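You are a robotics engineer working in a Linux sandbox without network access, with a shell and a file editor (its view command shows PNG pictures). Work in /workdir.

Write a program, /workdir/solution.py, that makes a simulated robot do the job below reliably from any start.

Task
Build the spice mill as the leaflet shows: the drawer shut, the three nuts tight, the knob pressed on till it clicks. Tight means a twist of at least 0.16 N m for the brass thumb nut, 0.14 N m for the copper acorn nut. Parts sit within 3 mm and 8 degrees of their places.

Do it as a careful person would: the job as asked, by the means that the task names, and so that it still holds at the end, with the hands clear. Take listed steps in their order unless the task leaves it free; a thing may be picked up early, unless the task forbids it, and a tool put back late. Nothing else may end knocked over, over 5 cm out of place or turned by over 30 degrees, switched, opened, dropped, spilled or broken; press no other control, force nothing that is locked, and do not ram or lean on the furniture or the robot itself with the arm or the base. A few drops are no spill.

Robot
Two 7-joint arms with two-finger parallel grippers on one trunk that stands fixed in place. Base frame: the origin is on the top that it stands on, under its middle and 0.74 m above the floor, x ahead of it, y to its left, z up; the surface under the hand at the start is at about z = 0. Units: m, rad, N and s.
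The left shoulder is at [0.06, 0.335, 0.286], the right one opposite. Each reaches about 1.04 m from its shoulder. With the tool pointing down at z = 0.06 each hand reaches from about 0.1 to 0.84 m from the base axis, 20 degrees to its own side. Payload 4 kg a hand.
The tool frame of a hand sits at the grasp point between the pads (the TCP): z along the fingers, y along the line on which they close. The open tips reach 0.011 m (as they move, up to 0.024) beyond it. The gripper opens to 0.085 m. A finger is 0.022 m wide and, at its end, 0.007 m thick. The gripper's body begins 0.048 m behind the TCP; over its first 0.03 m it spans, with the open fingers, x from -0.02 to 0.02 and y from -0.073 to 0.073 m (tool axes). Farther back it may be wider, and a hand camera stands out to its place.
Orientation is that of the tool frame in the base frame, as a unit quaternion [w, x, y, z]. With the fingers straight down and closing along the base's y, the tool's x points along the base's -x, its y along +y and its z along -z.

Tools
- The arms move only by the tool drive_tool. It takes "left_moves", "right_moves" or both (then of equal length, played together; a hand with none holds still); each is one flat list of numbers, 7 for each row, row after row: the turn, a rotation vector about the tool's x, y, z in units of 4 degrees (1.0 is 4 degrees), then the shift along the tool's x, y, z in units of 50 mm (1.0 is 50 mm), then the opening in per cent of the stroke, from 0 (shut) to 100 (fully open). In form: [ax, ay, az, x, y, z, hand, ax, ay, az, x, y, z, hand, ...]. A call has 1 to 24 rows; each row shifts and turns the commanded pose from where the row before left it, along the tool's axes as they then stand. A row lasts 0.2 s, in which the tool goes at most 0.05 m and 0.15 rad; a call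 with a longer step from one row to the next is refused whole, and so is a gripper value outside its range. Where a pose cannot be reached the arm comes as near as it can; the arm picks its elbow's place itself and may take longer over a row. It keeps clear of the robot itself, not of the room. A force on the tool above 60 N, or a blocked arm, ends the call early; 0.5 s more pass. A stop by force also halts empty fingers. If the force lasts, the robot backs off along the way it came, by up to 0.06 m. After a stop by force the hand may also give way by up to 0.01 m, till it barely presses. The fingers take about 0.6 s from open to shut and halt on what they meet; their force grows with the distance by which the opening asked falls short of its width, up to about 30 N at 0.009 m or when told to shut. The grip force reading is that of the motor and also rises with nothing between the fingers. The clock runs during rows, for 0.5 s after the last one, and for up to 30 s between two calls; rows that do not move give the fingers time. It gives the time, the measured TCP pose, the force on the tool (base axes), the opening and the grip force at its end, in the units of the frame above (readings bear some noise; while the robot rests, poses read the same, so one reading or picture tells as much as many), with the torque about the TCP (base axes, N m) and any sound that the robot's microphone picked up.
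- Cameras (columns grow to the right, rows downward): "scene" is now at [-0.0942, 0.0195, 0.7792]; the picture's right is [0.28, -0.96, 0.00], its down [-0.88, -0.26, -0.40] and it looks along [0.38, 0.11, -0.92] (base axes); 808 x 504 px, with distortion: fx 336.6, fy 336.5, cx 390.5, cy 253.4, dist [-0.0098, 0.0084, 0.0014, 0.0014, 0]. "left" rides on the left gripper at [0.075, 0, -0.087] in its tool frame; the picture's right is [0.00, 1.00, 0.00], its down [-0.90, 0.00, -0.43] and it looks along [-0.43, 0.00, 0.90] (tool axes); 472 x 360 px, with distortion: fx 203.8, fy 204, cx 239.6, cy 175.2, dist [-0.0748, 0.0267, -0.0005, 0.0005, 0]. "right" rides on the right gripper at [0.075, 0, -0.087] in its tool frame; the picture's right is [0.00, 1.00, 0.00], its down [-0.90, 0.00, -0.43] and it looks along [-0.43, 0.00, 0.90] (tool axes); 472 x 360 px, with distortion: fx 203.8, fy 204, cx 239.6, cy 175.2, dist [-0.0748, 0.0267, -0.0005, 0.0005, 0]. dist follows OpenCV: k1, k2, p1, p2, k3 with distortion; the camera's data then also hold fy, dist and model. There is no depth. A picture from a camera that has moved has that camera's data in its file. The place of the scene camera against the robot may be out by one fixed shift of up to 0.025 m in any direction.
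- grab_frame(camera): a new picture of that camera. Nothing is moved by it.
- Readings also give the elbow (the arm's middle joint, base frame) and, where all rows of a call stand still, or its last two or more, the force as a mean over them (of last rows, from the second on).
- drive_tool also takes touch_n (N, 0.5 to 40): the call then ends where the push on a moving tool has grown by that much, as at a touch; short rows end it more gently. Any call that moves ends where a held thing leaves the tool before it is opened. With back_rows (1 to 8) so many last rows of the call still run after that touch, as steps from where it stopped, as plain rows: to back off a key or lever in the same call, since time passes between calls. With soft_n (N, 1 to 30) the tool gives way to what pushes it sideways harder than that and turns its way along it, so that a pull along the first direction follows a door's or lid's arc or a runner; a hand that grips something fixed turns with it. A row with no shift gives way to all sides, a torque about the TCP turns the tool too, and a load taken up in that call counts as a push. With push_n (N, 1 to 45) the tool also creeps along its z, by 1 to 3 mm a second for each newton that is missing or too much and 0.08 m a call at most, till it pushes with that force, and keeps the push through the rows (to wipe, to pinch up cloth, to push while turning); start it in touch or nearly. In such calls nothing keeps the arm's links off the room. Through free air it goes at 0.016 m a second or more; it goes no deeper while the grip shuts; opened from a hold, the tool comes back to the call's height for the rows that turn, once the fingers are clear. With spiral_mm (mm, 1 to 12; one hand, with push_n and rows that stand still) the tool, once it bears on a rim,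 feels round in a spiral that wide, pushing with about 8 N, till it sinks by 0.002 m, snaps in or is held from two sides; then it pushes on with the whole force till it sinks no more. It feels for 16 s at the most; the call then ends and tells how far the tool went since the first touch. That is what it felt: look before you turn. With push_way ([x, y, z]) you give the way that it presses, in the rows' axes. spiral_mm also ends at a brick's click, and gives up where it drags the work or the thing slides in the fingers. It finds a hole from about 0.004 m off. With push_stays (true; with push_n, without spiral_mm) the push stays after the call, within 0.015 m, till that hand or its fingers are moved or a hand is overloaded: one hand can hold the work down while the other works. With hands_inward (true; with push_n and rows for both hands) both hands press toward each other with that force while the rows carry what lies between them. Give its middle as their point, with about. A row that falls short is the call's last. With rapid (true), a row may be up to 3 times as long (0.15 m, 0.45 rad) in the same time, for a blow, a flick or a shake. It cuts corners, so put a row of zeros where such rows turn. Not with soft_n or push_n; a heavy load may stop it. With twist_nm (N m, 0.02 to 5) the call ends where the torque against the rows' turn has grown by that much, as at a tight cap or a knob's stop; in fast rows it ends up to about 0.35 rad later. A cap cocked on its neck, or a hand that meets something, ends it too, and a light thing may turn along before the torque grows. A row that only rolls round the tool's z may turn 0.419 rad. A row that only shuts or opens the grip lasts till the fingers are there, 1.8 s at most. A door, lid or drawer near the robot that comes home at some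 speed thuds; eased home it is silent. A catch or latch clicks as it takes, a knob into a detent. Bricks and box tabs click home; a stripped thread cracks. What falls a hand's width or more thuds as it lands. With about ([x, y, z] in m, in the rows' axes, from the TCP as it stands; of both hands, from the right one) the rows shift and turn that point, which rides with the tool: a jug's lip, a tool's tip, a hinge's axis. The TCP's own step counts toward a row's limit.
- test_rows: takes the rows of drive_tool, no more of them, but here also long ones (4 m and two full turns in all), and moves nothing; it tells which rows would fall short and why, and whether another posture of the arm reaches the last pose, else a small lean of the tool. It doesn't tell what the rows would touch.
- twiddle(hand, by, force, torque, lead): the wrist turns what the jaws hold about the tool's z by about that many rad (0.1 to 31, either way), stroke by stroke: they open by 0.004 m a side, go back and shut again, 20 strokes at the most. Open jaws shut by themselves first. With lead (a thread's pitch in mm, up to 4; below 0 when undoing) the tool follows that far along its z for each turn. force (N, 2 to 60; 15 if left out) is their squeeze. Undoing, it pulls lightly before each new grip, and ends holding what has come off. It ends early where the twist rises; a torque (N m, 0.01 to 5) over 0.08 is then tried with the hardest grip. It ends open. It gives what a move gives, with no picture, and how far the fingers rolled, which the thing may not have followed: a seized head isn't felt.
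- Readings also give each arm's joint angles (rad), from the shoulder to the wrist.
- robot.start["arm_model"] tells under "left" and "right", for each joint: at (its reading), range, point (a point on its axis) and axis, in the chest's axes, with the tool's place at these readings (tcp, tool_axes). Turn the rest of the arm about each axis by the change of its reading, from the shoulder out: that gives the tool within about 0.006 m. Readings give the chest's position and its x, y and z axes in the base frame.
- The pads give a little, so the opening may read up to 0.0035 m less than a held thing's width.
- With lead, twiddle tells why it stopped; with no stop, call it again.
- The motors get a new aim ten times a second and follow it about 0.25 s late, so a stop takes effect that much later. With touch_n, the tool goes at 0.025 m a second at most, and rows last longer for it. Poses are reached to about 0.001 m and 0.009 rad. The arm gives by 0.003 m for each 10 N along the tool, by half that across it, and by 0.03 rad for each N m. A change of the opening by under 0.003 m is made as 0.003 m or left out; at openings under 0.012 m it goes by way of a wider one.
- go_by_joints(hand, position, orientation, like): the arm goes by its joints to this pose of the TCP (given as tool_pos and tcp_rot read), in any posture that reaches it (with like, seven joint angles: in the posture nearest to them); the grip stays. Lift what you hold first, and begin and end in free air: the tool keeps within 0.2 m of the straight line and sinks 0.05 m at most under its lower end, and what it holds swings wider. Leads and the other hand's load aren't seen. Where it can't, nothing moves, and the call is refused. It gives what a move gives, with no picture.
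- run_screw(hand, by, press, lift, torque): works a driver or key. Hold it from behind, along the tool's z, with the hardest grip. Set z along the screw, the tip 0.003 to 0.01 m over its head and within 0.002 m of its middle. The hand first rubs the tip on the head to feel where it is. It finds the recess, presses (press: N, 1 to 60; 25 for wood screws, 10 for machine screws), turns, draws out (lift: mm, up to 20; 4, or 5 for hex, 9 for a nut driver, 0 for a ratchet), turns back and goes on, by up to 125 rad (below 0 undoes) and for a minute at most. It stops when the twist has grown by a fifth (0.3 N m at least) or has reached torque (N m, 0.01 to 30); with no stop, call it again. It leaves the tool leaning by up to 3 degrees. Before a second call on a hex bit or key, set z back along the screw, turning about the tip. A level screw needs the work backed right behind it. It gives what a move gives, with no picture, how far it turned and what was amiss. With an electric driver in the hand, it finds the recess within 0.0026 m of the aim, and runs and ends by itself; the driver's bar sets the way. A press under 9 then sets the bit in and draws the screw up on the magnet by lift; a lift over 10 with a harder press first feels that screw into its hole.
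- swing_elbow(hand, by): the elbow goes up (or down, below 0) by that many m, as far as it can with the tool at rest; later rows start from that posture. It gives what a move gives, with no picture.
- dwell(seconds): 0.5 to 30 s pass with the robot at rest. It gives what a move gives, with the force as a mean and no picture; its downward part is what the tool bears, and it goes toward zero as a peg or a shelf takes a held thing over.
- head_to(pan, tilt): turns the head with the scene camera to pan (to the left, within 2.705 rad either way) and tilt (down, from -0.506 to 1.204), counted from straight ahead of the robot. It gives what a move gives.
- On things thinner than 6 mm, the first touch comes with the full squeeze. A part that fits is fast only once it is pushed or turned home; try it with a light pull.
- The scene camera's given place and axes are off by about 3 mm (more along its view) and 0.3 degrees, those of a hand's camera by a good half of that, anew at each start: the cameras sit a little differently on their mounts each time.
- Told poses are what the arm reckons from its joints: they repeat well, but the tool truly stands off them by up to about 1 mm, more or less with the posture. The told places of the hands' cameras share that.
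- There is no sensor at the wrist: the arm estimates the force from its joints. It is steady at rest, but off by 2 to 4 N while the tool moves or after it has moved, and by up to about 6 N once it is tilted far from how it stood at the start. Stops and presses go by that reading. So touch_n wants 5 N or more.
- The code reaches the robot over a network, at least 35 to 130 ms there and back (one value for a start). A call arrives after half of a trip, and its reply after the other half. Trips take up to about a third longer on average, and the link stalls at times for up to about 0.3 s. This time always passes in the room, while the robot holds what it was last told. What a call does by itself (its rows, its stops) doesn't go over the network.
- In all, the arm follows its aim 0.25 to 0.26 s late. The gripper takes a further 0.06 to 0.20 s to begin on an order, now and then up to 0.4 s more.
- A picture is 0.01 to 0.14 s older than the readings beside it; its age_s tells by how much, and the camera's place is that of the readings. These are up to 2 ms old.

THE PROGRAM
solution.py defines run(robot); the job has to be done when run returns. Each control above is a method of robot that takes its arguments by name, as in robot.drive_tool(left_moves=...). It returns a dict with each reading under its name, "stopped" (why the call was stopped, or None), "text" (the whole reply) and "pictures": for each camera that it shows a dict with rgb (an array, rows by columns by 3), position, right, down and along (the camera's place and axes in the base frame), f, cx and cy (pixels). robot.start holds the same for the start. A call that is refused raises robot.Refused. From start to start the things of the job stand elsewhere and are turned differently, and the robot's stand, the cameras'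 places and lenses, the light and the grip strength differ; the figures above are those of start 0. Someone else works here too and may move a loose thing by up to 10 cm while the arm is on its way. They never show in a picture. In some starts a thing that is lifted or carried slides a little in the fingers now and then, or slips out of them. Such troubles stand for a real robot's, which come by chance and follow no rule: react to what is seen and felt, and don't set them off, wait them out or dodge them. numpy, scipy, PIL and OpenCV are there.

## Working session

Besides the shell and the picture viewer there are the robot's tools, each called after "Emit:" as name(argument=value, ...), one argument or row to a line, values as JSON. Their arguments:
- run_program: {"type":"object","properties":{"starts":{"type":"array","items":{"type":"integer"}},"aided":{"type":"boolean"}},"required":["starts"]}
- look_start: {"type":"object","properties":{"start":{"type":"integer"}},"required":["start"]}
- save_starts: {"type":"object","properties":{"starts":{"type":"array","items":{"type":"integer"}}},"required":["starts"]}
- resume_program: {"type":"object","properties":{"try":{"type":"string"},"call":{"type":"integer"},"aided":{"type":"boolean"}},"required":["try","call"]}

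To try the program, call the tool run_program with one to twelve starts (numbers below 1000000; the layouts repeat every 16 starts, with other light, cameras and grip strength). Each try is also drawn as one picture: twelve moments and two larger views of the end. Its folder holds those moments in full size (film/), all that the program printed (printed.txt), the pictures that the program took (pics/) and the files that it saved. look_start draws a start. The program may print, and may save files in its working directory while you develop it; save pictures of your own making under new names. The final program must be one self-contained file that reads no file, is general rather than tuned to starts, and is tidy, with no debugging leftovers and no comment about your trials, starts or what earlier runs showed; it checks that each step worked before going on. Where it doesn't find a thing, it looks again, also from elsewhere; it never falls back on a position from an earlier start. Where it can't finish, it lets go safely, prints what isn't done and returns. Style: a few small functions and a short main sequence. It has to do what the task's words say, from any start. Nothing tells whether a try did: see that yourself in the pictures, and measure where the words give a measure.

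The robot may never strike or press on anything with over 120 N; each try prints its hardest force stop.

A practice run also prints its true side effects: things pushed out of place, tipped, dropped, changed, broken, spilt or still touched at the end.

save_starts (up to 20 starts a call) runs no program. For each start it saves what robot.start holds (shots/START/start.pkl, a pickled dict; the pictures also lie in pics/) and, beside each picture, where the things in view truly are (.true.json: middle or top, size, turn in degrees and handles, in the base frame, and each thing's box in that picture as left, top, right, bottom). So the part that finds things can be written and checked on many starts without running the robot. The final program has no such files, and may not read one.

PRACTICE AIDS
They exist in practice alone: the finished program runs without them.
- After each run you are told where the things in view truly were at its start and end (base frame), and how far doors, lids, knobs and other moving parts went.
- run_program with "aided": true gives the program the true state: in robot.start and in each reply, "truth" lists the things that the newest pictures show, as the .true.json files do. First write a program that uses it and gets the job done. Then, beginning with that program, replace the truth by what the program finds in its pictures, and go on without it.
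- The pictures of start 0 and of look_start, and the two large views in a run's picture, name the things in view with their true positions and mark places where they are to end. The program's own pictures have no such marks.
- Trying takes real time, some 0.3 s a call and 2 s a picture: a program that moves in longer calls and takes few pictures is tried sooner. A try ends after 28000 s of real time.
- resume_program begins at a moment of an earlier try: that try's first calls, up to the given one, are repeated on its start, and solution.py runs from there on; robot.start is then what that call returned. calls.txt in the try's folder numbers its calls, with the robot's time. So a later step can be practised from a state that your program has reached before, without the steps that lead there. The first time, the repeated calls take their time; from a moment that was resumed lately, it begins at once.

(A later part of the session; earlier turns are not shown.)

View /workdir/v/a.png

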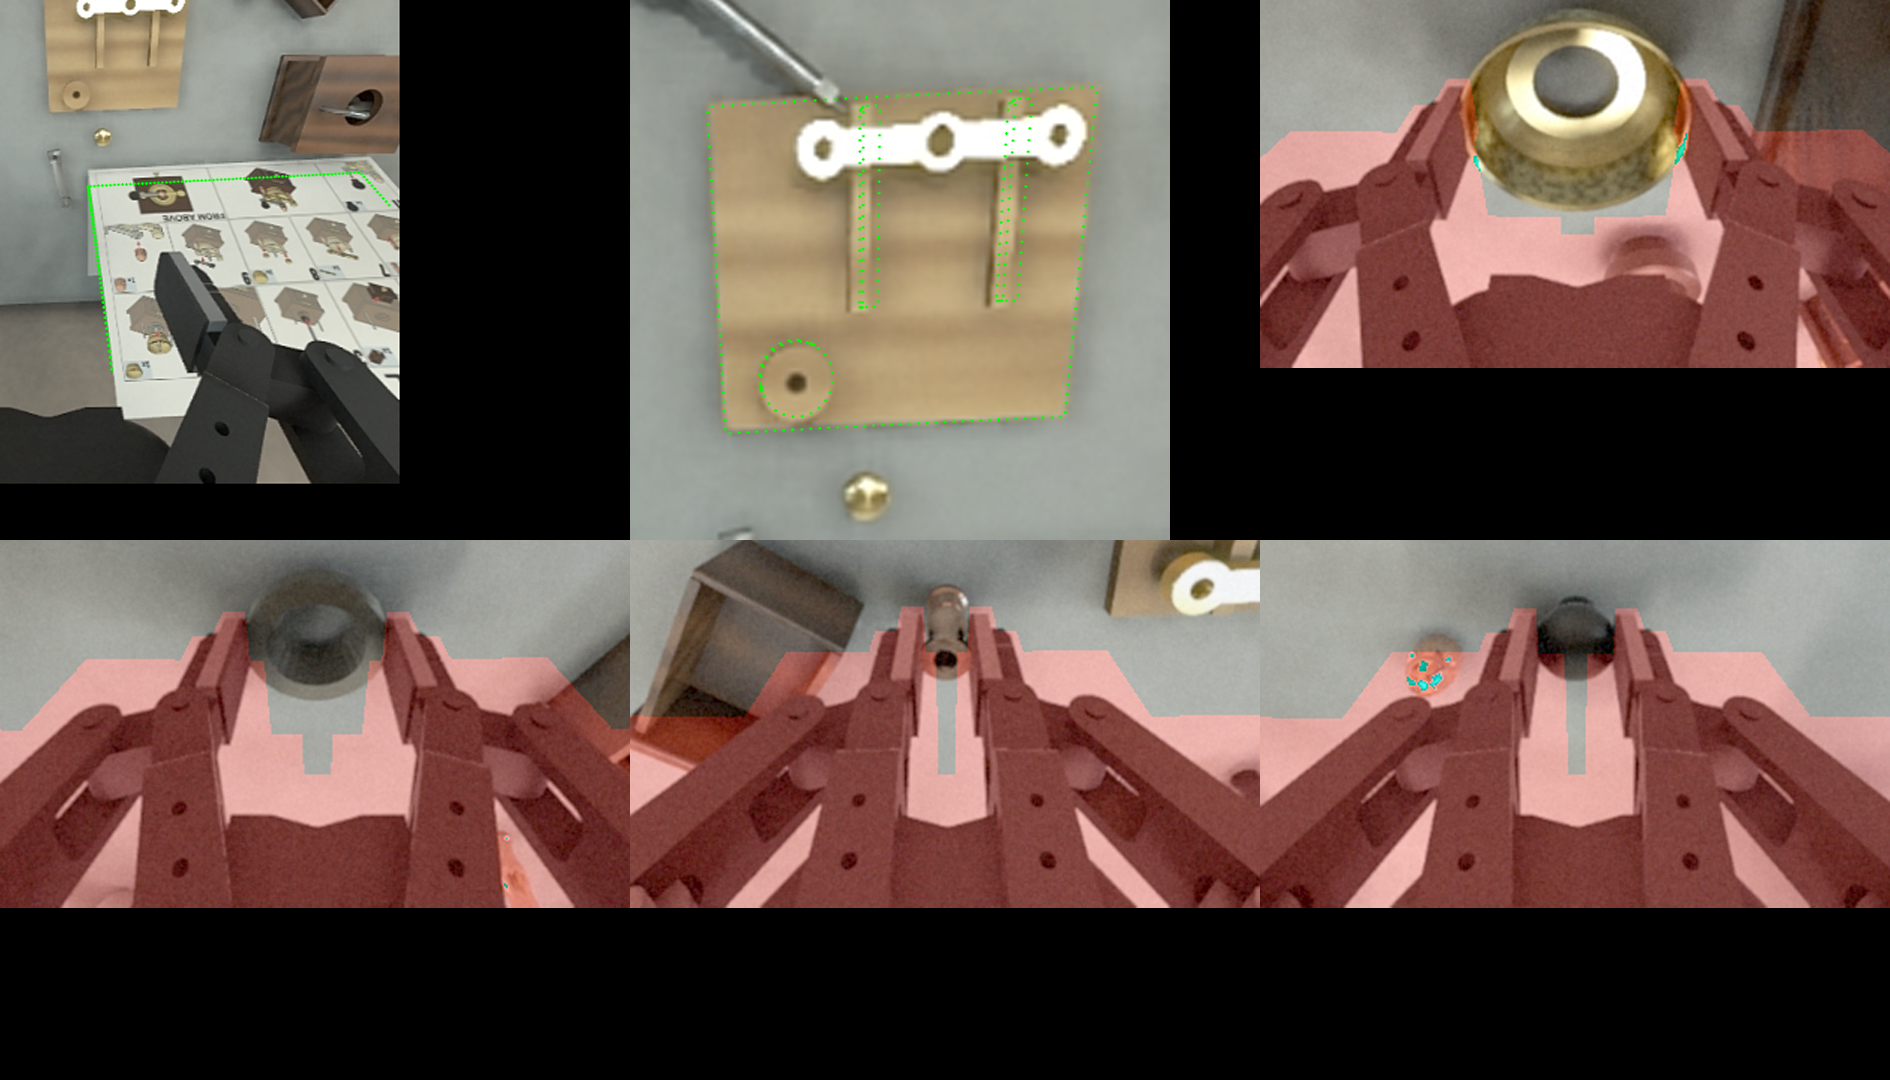

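```bash
cd /workdir; ls; ls src runs; cat src/a_geom.py src/b_shapes.py
```

```text
devlib.py
dv.py
e1.py
e10.py
e11.py
e2.py
e3.py
e4.py
e5.py
e6.py
e7.py
e8.py
e9.py
kin.pkl
lastpics.py
m1.py
m2.py
pics
runs
shots
solution.py
src
start0
t1.py
t2.py
t3.py
t4.py
tab.py
v
vw.py
runs:
002_start1
003_start0
004_start2
005_start0
006_start2
007_start2
008_start13
009_start13
010_start13
011_start13
012_start13
013_start13
014_start13
015_start13
016_start13
017_start13
018_start13
019_start13
020_start13
021_start13

src:
a_geom.py
b_shapes.py
c_sight.py
e_arms.py
"""Builds the spice mill of the leaflet with two arms.

Each part has a small 3-D model. It is found by laying the model's edges over those in the
pictures, gripped in a way that also suits its seat, and lowered there by touch.
Poses are 4 x 4 matrices in the base frame; shapes are written in mm, all else in m.
"""
from dataclasses import dataclass
from functools import lru_cache

import cv2
import numpy as np
from numpy.linalg import inv, norm
from scipy.spatial.transform import Rotation


class Trouble(Exception):
    """A step did not turn out as it should."""


# ---------------------------------------------------------------- poses

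def shift(x=0.0, y=0.0, z=0.0):
    """A translation, or an array of them."""
    xyz = np.stack(np.broadcast_arrays(x, y, z), -1)
    pose = np.tile(np.eye(4), xyz.shape[:-1] + (1, 1))
    pose[..., :3, 3] = xyz
    return pose


def motion(six):
    """The pose(s) for x, y, z and a rotation vector."""
    six = np.asarray(six, float)
    pose = shift(*six.T[:3])
    pose[..., :3, :3] = Rotation.from_rotvec(six[..., 3:]).as_matrix()
    return pose


def turn(axis, degrees):
    """A rotation about 'x', 'y' or 'z', or an array of them."""
    return motion(np.multiply.outer(np.radians(degrees), np.eye(6)[3 + 'xyz'.index(axis)]))


def combos(*sets):
    """Every product of one pose from each set."""
    poses = np.eye(4)[None]
    for more in sets:
        poses = (poses[:, None] @ np.reshape(more, (1, -1, 4, 4))).reshape(-1, 4, 4)
    return poses


def moved(pose, points):
    return points @ np.swapaxes(pose[..., :3, :3], -1, -2) + pose[..., None, :3, 3]


def place(pose):
    return pose[..., :3, 3]


def heading(pose):
    return np.degrees(np.arctan2(pose[..., 1, 0], pose[..., 0, 0]))


def tilt(pose):
    return np.degrees(np.arccos(np.clip(pose[..., 2, 2], -1, 1)))


def rotvec(pose):
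    return Rotation.from_matrix(pose[..., :3, :3]).as_rotvec()


def unit(vectors):
    return vectors / (norm(vectors, axis=-1, keepdims=True) + 1e-12)


def all_round(step):
    return turn('z', np.arange(0, 360, step))


SAME = np.eye(4)
DOWN = turn('y', 180)


# ---------------------------------------------------------------- shapes

def loft(section, rings, x=0, y=0):
    """A solid as a grid of corners: the section scaled to each ring (half x, half y, z)."""
    return np.array([[(x + a * u, y + b * v, z) for u, v in section] for a, b, z in rings]) / 1000


def lathe(*profile, x=0, y=0):
    angles = np.arange(24) * np.pi / 12
    circle = 1.006 * np.c_[np.cos(angles), np.sin(angles)]
    return loft(circle, [(r, r, z) for r, z in profile], x, y)


def rod(radius, foot, top, x=0, y=0):
    return lathe((0, foot), (radius, foot), (radius, top), (0, top), x=x, y=y)


def block(wide, deep, foot, top, x=0, y=0, wall=0):
    """A block, or with a wall an open tray."""
    a, b = wide / 2, deep / 2
    lid = [(a - wall, b - wall, top), (a - wall, b - wall, wall), (0, 0, wall)] if wall else [(0, 0, top)]
    return loft([(1, 1), (-1, 1), (-1, -1), (1, -1)], [(0, 0, foot), (a, b, foot), (a, b, top)] + lid, x, y)


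def solid_edges(grid):
    """Each edge as its two ends and the normals of the two faces that meet there."""
    ahead = np.roll(grid, -1, 1)
    normal = unit(np.cross(ahead[1:] - grid[:-1], grid[1:] - ahead[:-1]))
    return np.concatenate([np.stack([grid[1:], ahead[1:], normal, np.roll(normal, -1, 0)], 2),
                           np.stack([grid[:-1], grid[1:], normal, np.roll(normal, 1, 1)], 2)]).reshape(-1, 4, 3)


def edge_samples(solids, lines, spacing):
    """The edges cut into short stretches. Drawn lines get opposite normals, and so always show."""
    edges = [edge for grid in solids for edge in solid_edges(grid)]
    edges += [np.array([a, b, (1, 1, 1), (-1, -1, -1)]) / 1000 for line in lines for a, b in zip(line, line[1:])]
    for a, b, left, right in edges:
        count = int(np.ceil(norm(b - a) / spacing))
        for i in range(count):
            yield a + (b - a) * (i + 0.5) / count, (b - a) / count, left, right


def quads(grid):
    ahead = np.roll(grid, -1, 1)
    return np.stack([grid[:-1], ahead[:-1], ahead[1:], grid[1:]], 2).reshape(-1, 4, 3)


def surface(faces, spacing):
    """Points all over the faces."""
    points = []
    for a, b, c, d in faces:
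        across, up = (2 + int(length / spacing) for length in (max(norm(b - a), norm(c - d)), norm(d - a)))
        points.append(np.linspace(np.linspace(a, b, across), np.linspace(d, c, across), up).reshape(-1, 3))
    points = np.concatenate(points)
    return points[np.unique(np.round(points * 2 / spacing), axis=0, return_index=True)[1]]


def hidden(points, eye, triangles):
    """Which points lie behind one of the triangles, seen from the eye."""
    corners = triangles - eye
    corners = corners[np.linalg.det(corners) < -1e-13]
    weights = np.float32(points - eye) @ np.float32(inv(corners).transpose(2, 1, 0))
    return ((weights.min(0) > 0) & (weights.sum(0) > 1.006)).any(1)


class Shape:
    def __init__(self, *solids, lines=(), spacing=0.002):
        faces = np.reshape([face for grid in solids for face in quads(grid)], (-1, 4, 3))
        self.triangles = np.concatenate([faces[:, [0, 1, 2]], faces[:, [0, 2, 3]]])
        self.edges = np.array(list(edge_samples(solids, lines, 1.5 * spacing)))
        self.points = surface(faces, spacing) if solids else self.edges[:, 0]
        self.middle = (self.points.min(0) + self.points.max(0)) / 2
        self.radius = norm(self.points - self.middle, axis=1).max()

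    def outline(self, eye):
        """Points, stretches and weights of the outlines and creases seen from the eye."""
        point, stretch, left, right = self.edges.transpose(1, 0, 2)
        shown = [((eye - point) * normal).sum(1) > 0 for normal in (left, right)]
        crease = shown[0] & shown[1] & ((left * right).sum(1) < 0.4)
        weight = (shown[0] != shown[1]) + 0.4 * crease
        keep = np.flatnonzero(weight)
        keep = keep[~hidden(point[keep], eye, self.triangles)]
        return point[keep], stretch[keep], weight[keep]


FORWARD = turn('x', 90)
PILLAR_HALF = [(3.6, 0), (8, 0), (8, 3), (5.5, 6), (5.5, 11), (8, 18)]
OPEN_FINGER = np.array([
    [(10.76, 49.48, -25), (10.61, 49.28, 6)], [(10.7, 44.05, -25), (10.7, 44.05, 6)],
    [(6, 42.66, 10.74), (-6, 42.66, 10.74)], [(-10.71, 42.73, 5), (-10.76, 42.64, -25)],
    [(9.19, 8.26, -48), (9.05, 15.52, -48)], [(5.5, 0.77, -47.92), (8.93, 7.47, -48)],
    [(19.52, 29.68, -48.97), (19.5, 20.4, -59.88)], [(19.47, 36.7, -58), (19.49, 31.29, -64.41)],
    [(13.31, 71.26, -47.91), (13.62, 71.64, -41.67)]])
SHAPES = {
    'open hand': Shape(lines=[*OPEN_FINGER, *OPEN_FINGER * (1, -1, 1)], spacing=0.001),
    'box': Shape(block(132, 113, 0, 8), block(117, 100, 8, 62), block(127, 107, 62, 72), rod(20, 71.9, 72.1),
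                 block(58, 0.2, 8, 43, y=-50), block(46, 0.2, 46, 59, y=-50), rod(3, 72, 127, x=50), rod(3, 72, 127, x=-50)),
    'drawer': Shape(block(56, 89, 0, 32, y=11.5, wall=4), block(68, 6, 0, 39, y=-36),
                    moved(FORWARD, lathe((0, 39), (3, 39), (3, 47), (7, 50), (7, 53), (4, 56), (0, 56), y=20))),
    'spindle': Shape(lathe((0, 0), (2.5, 0), (2.5, 9), (15, 9), (13.5, 16), (9.5, 24), (6, 30), (4.5, 30),
                           (4.5, 97), (4.2, 106), (3, 106), (3, 112), (0, 112))),
    'ring': Shape(lathe((16.4, 0), (19.6, 0), (19.6, 12), (24, 12), (24, 22), (16.4, 22), (16.4, 0))),
    'hopper': Shape(lathe((24.5, 0), (27, 0), (27, 10), (32, 22), (35.5, 33), (35.5, 37), (33.5, 37), (30, 22),
                          (25, 10), (16.5, 9), (16.5, 7), (24.5, 7), (24.5, 0))),
    'pillar': Shape(lathe(*PILLAR_HALF, *[(r, 41 - z) for r, z in PILLAR_HALF[::-1]], (3.6, 0))),
    'bridge': Shape(*[lathe((r, 0), (10, 0), (10, 8), (r, 8), (r, 0), x=x) for x, r in ((-50, 3.7), (0, 6), (50, 3.7))],
                    block(36, 13.5, 0, 7, x=25), block(36, 13.5, 0, 7, x=-25)),
    'thumb nut': Shape(lathe((0, 0), (11.3, 0), (11.3, 12), (9, 14), (0, 15))),
    'crank': Shape(block(18, 18, 0, 9), block(7.5, 7.5, 8.9, 9.1), block(58, 12, 0, 6, x=37),
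                   rod(9, 0, 9, x=72), rod(2.7, 9, 24, x=72)),
    'acorn nut': Shape(lathe((0, 0), (10.2, 0), (10.2, 10), (9.3, 14), (7.7, 19), (4.5, 22.7), (0, 24))),
    'knob': Shape(lathe((0, 0), (8.5, 0), (8.5, 4), (7, 7), (12, 11), (14.4, 16), (14.4, 20), (12, 25.5), (7, 29.7), (0, 31))),
    'board': Shape(block(170, 140, 0, 8), block(7, 80, 8, 18, x=-50, y=-25), block(7, 80, 8, 18, x=15, y=-25),
                   rod(17, 8, 22, x=50, y=45), spacing=0.003),
    'leaflet': Shape(moved(turn('x', 62), block(420, 297, 0, 2, y=150)), spacing=0.004),
}
```

```bash
cd /workdir; cat src/c_sight.py src/e_arms.py
```

```text
# ---------------------------------------------------------------- sight

class View:
    """A picture with its camera, and a field that tells how strong edges are and how they run."""

    def __init__(self, picture):
        self.pose = np.eye(4)
        self.pose[:3] = np.array([picture[key] for key in ('right', 'down', 'along', 'position')]).T
        self.focal, self.centre = picture['f'] + 1j * picture['fy'], picture['cx'] + 1j * picture['cy']
        self.lens = picture['dist'][:4]
        self.free = np.pad(np.ones(np.subtract(picture['rgb'].shape[:2], 6), np.uint8), 3)
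        light = np.log(cv2.GaussianBlur(np.float32(picture['rgb']), (0, 0), 0.6) + 25)
        self.colour = light @ np.float32([[1 / 3, 1, 0], [1 / 3, -1, 1], [1 / 3, 0, -1]])
        slope = (cv2.Scharr(self.colour, -1, 1, 0) + 1j * cv2.Scharr(self.colour, -1, 0, 1)) / 32
        field = (slope ** 2).sum(2)
        strength = np.sqrt(abs(field))
        field /= (cv2.dilate(strength, np.ones((3, 3))) + 2 * np.median(strength) + 0.004) ** 2
        self.field = np.dstack([field.real, field.imag])

    def pixels(self, points):
        """Where the points show, as column + i row."""
        x, y, z = np.moveaxis((points - place(self.pose)) @ self.pose[:3, :3], -1, 0)
        ray = (x + 1j * y) / np.maximum(z, 1e-3)
        k1, k2, p1, p2 = self.lens
        square = np.minimum(abs(ray) ** 2, 4)
        ray = ray * (1 + k1 * square + k2 * square ** 2) + 2 * square * (p2 + 1j * p1) + ray ** 2 * (p2 - 1j * p1)
        return self.centre + ray.real * self.focal.real + 1j * ray.imag * self.focal.imag

    def blank(self, corners):
        """Marks the part of the picture that a solid with these corners covers."""
        pixels = self.pixels(corners)
        cv2.fillConvexPoly(self.free, cv2.convexHull(np.int32(np.c_[pixels.real, pixels.imag].round())), 0)


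def sample(image, pixels):
    pixels = np.atleast_2d(pixels)
    return cv2.remap(image, np.float32(pixels.real), np.float32(pixels.imag), cv2.INTER_LINEAR)


@dataclass(eq=False)
class Thing:
    kind: str
    pose: np.ndarray
    fitted: bool = False

    @property
    def shape(self):
        return SHAPES[self.kind]

    @property
    def middle(self):
        return moved(self.pose, self.shape.middle)[0]

    @property
    def points(self):
        return moved(self.pose, self.shape.points)


def expected_edges(thing, view, others):
    """The thing's edges that the view should show: points, directions in the picture, weights."""
    eye = place(view.pose)
    point, stretch, weight = thing.shape.outline(moved(inv(thing.pose), eye)[0])
    point, end = moved(thing.pose, point), moved(thing.pose, point + stretch)
    keep = sample(view.free, view.pixels(point) + np.c_[[0, 2, -2, 2j, -2j]]).all(0)
    sight = unit(thing.middle - eye)
    for other in others:
        if other is not thing and norm(np.cross(other.middle - eye, sight)) < thing.shape.radius + other.shape.radius:
            keep &= ~hidden(point, eye, moved(other.pose, other.shape.triangles))
    run = view.pixels(end[keep]) - view.pixels(point[keep]) + 1e-9
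    return point[keep], run / abs(run), weight[keep] * abs(run)


def matcher(things, views, others, frame):
    """A function that rates small motions of the things (in the frame) by how well the edges then meet."""
    probes = frame @ motion(1e-4 * np.eye(6)) @ inv(frame)
    terms = []
    for view in views:
        point, run, weight = map(np.concatenate, zip(*[expected_edges(thing, view, others) for thing in things]))
        if len(point):
            pixels = view.pixels(point)
            rates = (view.pixels(moved(probes, point)) - pixels) / 1e-4
            terms.append((view, np.complex64(pixels), np.complex64(rates), np.complex64(-weight * run.conj() ** 2)))
    length = sum(abs(wanted).sum() for *_, wanted in terms) + 15

    def rate(steps):
        return sum(((sample(view.field, pixels + np.complex64(steps) @ rates).view(np.complex64)[..., 0] @ wanted).real
                    for view, pixels, rates, wanted in terms), np.zeros(len(steps))) / length
    return rate


def align(things, views, leeway, others=(), frame=None, tries=1500):
    """The motion, within about the leeway, that best lays the things on the pictures; and its rating."""
    frame = shift(*things[0].middle) if frame is None else frame
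    rate, chance = matcher(things, views, others, frame), np.random.default_rng(0)
    best = np.zeros((1, 6))
    for spread in (0.6, 0.3, 0.2, 0.12, 0.07, 0.04, 0.02):
        steps = np.r_[best, chance.choice(best, tries) + chance.normal(0, spread, (tries, 6)) * np.sign(leeway)]
        rating = rate(steps * leeway) - 0.01 * (steps ** 2).sum(1)
        best, tries = steps[np.argsort(-rating)[:12]], 250
    return frame @ motion(best[0] * leeway) @ inv(frame), rating.max()


def camera_mount(picture):
    """Where a hand's camera sits in the tool's frame, told by how the open fingers show in it."""
    view, hand = View(picture), Thing('open hand', SAME)
    view.pose = shift(0.075, 0, -0.087) @ turn('y', -25.5) @ turn('z', 90)
    for leeway, tries in (((4, 4, 7, 0, 0, 0), 12000), ((1, 1, 1, 5, 5, 5), 1500), ((0.5, 0.5, 0.5, 4, 4, 4), 1500)):
        hand.pose = align([hand], [view], np.array(leeway) / 1000, tries=tries)[0] @ hand.pose
    return inv(hand.pose) @ view.pose


# ---------------------------------------------------------------- arms

STROKE = 0.0853
UPPER_ARM, FOREARM, WRIST = 0.4208, 0.3143, 0.3095
READY = np.array([-0.26, 0.25, 1.42, 0, 1.47, 0])
PARKED = np.array([-0.26, -0.2, 0.9, 0, 1.5, 0])
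MARGINS = np.array([0.002, 0.004, 0.008, 0.016, 0.06])
CELL = 0.002


def fingertip(opening):
    """How far the fingertips reach beyond the TCP."""
    return np.interp(opening, [0, 0.017, 0.03, 0.043, 0.06, 0.072, STROKE], [0.0241, 0.0245, 0.0238, 0.0223, 0.0192, 0.016, 0.011])


def hand_solids(opening):
    """Pads, fingers, links and body in the tool's frame; last, the wrist's cameras."""
    half, tip = 500 * opening, 1000 * fingertip(opening)
    fingers = [(22, half, half + 7.5, tip - 38, tip), (16, half + 7, half + 15, tip - 38, tip - 11),
               (39, max(half - 12, 3), half + 32, tip - 62, tip - 38), (39, 3, 73, -90, tip - 60)]
    return [block(wide, outer - inner, back, front, y=side * (inner + outer) / 2)
            for wide, inner, outer, back, front in fingers for side in (1, -1)] + [
        block(40, 40, -78, -48), block(76, 84, -150, -76), block(48, 46, -118, -74, x=78), block(60, 100, -190, -130, x=60)]


@lru_cache(None)
def hand_points(opening):
    solids = hand_solids(opening)
    return np.float32(np.concatenate([surface(quads(grid), 0.005 if i < 4 else 0.009) for i, grid in enumerate(solids)]))


def cells(points):
    """The rows and columns of the height map under the points."""
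    return np.clip(np.int32((points[..., 0] + 0.3) / CELL), 0, 749), np.clip(np.int32((points[..., 1] + 1) / CELL), 0, 999)


class Heights:
    """A map of how high everything stands, grown by each of the margins."""

    def __init__(self, things):
        x, y = np.mgrid[-0.3:1.2:750j, -1:1:1000j]
        top = np.full(x.shape, -1, np.float32)
        top[np.hypot(x - 0.06, abs(y) - 0.33) < 0.065] = 0.36
        top[(x < 0.04) & (abs(y) < 0.05)] = 0.9
        for thing in things:
            points = thing.points
            np.maximum.at(top, cells(points), points[:, 2])
            if thing.kind == 'leaflet':
                behind = inv(thing.pose)[1]
                top[behind[0] * x + behind[1] * y + behind[3] > 0.21] = 2
        self.grown = []
        for margin in MARGINS:
            size = 2 * round(margin / CELL) + 1
            kind = cv2.MORPH_ELLIPSE if 3 < size < 20 else cv2.MORPH_RECT
            self.grown.append(cv2.dilate(top, cv2.getStructuringElement(kind, (size, size))) + margin)

    def gap(self, points, grade):
        """For each set of points, how far it could sink and still keep that margin."""
        return (points[..., 2] - self.grown[grade][cells(points)]).min(-1)

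    def risk(self, poses, points):
        """A cost for the points at each of the poses: 0 if well clear, infinite if they touch."""
        points = moved(np.float32(poses), points)
        risk = np.select([self.gap(points, grade) < 0 for grade in range(4)], [np.inf, 3, 1, 0.3], 0)
        return np.where(points[..., 2].min(-1) < 0.001, np.inf, risk)


class Hand:
    """An arm with its gripper and camera. Its joints are reckoned with the elbow straight up."""

    def __init__(self, robot, side):
        self.robot, self.side, self.reading = robot, side, robot.start
        self.sign = 1 if side == 'left' else -1
        self.shoulder = np.array([0.06, 0.33 * self.sign, 0.286])
        self.mount = camera_mount(robot.start['pictures'][side])
        self.asked, self.parked = STROKE, False

    @property
    def pose(self):
        pose = shift(*self.reading[self.side + '_tool_pos'])
        pose[:3, :3] = Rotation.from_quat(np.roll(self.reading[self.side + '_tcp_rot'], -1)).as_matrix()
        return pose

    @property
    def opening(self):
        return self.reading[self.side + '_opening']

    def joints(self, tools):
        x, y, z = (place(tools) - WRIST * tools[..., :3, 2] - self.shoulder).T
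        swing, out = np.arctan2(y, x), np.hypot(x, y)
        bend = np.arccos(np.clip((out ** 2 + z ** 2 - UPPER_ARM ** 2 - FOREARM ** 2) / (2 * UPPER_ARM * FOREARM), -1, 1))
        lean = np.arctan2(out, z) - np.arctan2(FOREARM * np.sin(bend), UPPER_ARM + FOREARM * np.cos(bend))
        wrist = turn('y', -np.degrees(lean + bend)) @ turn('z', -np.degrees(swing)) @ tools
        return np.stack([swing * self.sign, lean, bend, np.arctan2(wrist[..., 1, 2], wrist[..., 0, 2]),
                         np.radians(tilt(wrist)), np.arctan2(-wrist[..., 2, 1], wrist[..., 2, 0])], -1)

    def tool(self, joints):
        swing, lean, bend, twist, nod, roll = np.degrees(joints).T
        return (shift(*self.shoulder) @ turn('z', swing * self.sign) @ turn('y', lean) @ shift(z=UPPER_ARM) @ turn('y', bend)
                @ shift(z=FOREARM) @ turn('z', twist) @ turn('y', nod) @ shift(z=WRIST) @ turn('z', roll + 180))

    def strain(self, tools, heights):
        """A cost for each tool pose: infinite where the arm can't take it or would touch something."""
        swing, lean, bend, twist, nod, roll = self.joints(tools).T
        wrist = place(tools) - WRIST * tools[:, :3, 2]
        elbow = self.shoulder + UPPER_ARM * np.c_[np.sin(lean) * np.cos(swing), np.sin(lean) * np.sin(swing) * self.sign, np.cos(lean)]
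        links = np.r_[np.linspace(wrist + 0.15 * tools[:, :3, 2], wrist, 4), np.linspace(wrist, elbow, 6)]
        able = ((bend > 0.3) & (bend < 2.45) & (lean > 0.05) & (abs(swing) < 1.9) & (abs(twist) < 2.2) & (nod > 0.15) & (nod < 1.95)
                & (abs(roll) < 2.75) & (heights.gap(links.swapaxes(0, 1), 4) > 0) & (wrist[:, 2] > 0.07))
        cost = (roll / 2.6) ** 4 + (twist / 1.8) ** 2 + ((bend - 1.45) / 1.05) ** 6 + (tilt(tools) / 45) ** 2 + tilt(tools) / 45
        return np.where(able, cost, np.inf)

    def call(self, name, **arguments):
        self.reading = getattr(self.robot, name)(**arguments)
        return self.reading['stopped']

    def drive(self, *poses, step=0.04, swing=0.13, **options):
        """Goes straight from pose to pose. Returns why it was stopped, if it was."""
        rows, now = [], self.pose
        for pose in poses:
            spin, way = rotvec(inv(now) @ pose), place(pose) - place(now)
            count = int(max(norm(way) / step, norm(spin) / swing)) + 1
            for i in range(count):
                axes = now[:3, :3] @ Rotation.from_rotvec(spin * i / count).as_matrix()
                rows.append([*np.degrees(spin) / 4 / count, *way @ axes / 0.05 / count, 100 * self.asked / STROKE])
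            now = pose
        for first in range(0, len(rows), 24):
            if self.call('drive_tool', **{self.side + '_moves': np.ravel(rows[first:first + 24]).tolist()}, **options):
                break
        return self.reading['stopped']

    def rise(self, height, **options):
        return self.drive(shift(z=height) @ self.pose, **options)

    def open_to(self, opening):
        self.asked = min(opening, STROKE)
        self.drive(self.pose)

    def settle(self, pose):
        """Takes out what a move has left over."""
        for _ in range(4):
            if norm(place(pose) - place(self.pose)) > 0.0006:
                self.drive(shift(*0.25 * (place(self.pose) - place(pose))) @ pose)

    def travel(self, goal, heights, load=()):
        """Lifts the hand and its load as far as is needed, swings it over and lowers it to the goal."""
        ends = self.joints(np.array([self.pose, goal]))
        way = self.tool(np.linspace(*ends, 3 + int(abs((ends[1] - ends[0]) * (30, 30, 15, 8, 8, 6)).max())))
        way[:, 2, 3] = np.linspace(self.pose[2, 3], goal[2, 3], len(way))
        points = moved(way, np.r_[hand_points(round(self.opening, 3)), np.reshape(load, (-1, 3))])
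        level = way[:, 2, 3] - np.clip(np.minimum(heights.gap(points, 3), points[..., 2].min(1) - 0.015), -0.3, 0)
        level = np.minimum(np.maximum.accumulate(level), np.maximum.accumulate(level[::-1])[::-1])
        way[:, 2, 3] = [level[max(i - 2, 0):i + 3].max() for i in range(len(way))]
        stopped = self.drive(way[0]) or self.drive(*way[1:])
        if stopped or norm(place(way[-1]) - place(self.pose)) > 0.03 or self.drive(goal, step=0.025):
            raise Trouble(f'the {self.side} arm was held up on its way: {self.reading["stopped"]}')

    def fold(self, joints):
        swing, lean, bend, twist, nod, roll = joints.tolist()
        pose = self.tool(joints)
        self.call('go_by_joints', hand=self.side, position=place(pose).tolist(), like=[-swing, lean, 0, bend, twist, nod, roll],
                  orientation=np.roll(Rotation.from_matrix(pose[:3, :3]).as_quat(), 1).tolist())
        self.parked = joints is PARKED

    def look(self):
        picture = self.robot.grab_frame(camera=self.side)['pictures'][self.side]
        view = View(picture)
        view.pose = self.pose @ self.mount
        for grid in hand_solids(self.opening)[:-2]:
            view.blank(moved(self.pose, grid.reshape(-1, 3)))
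        return view
```

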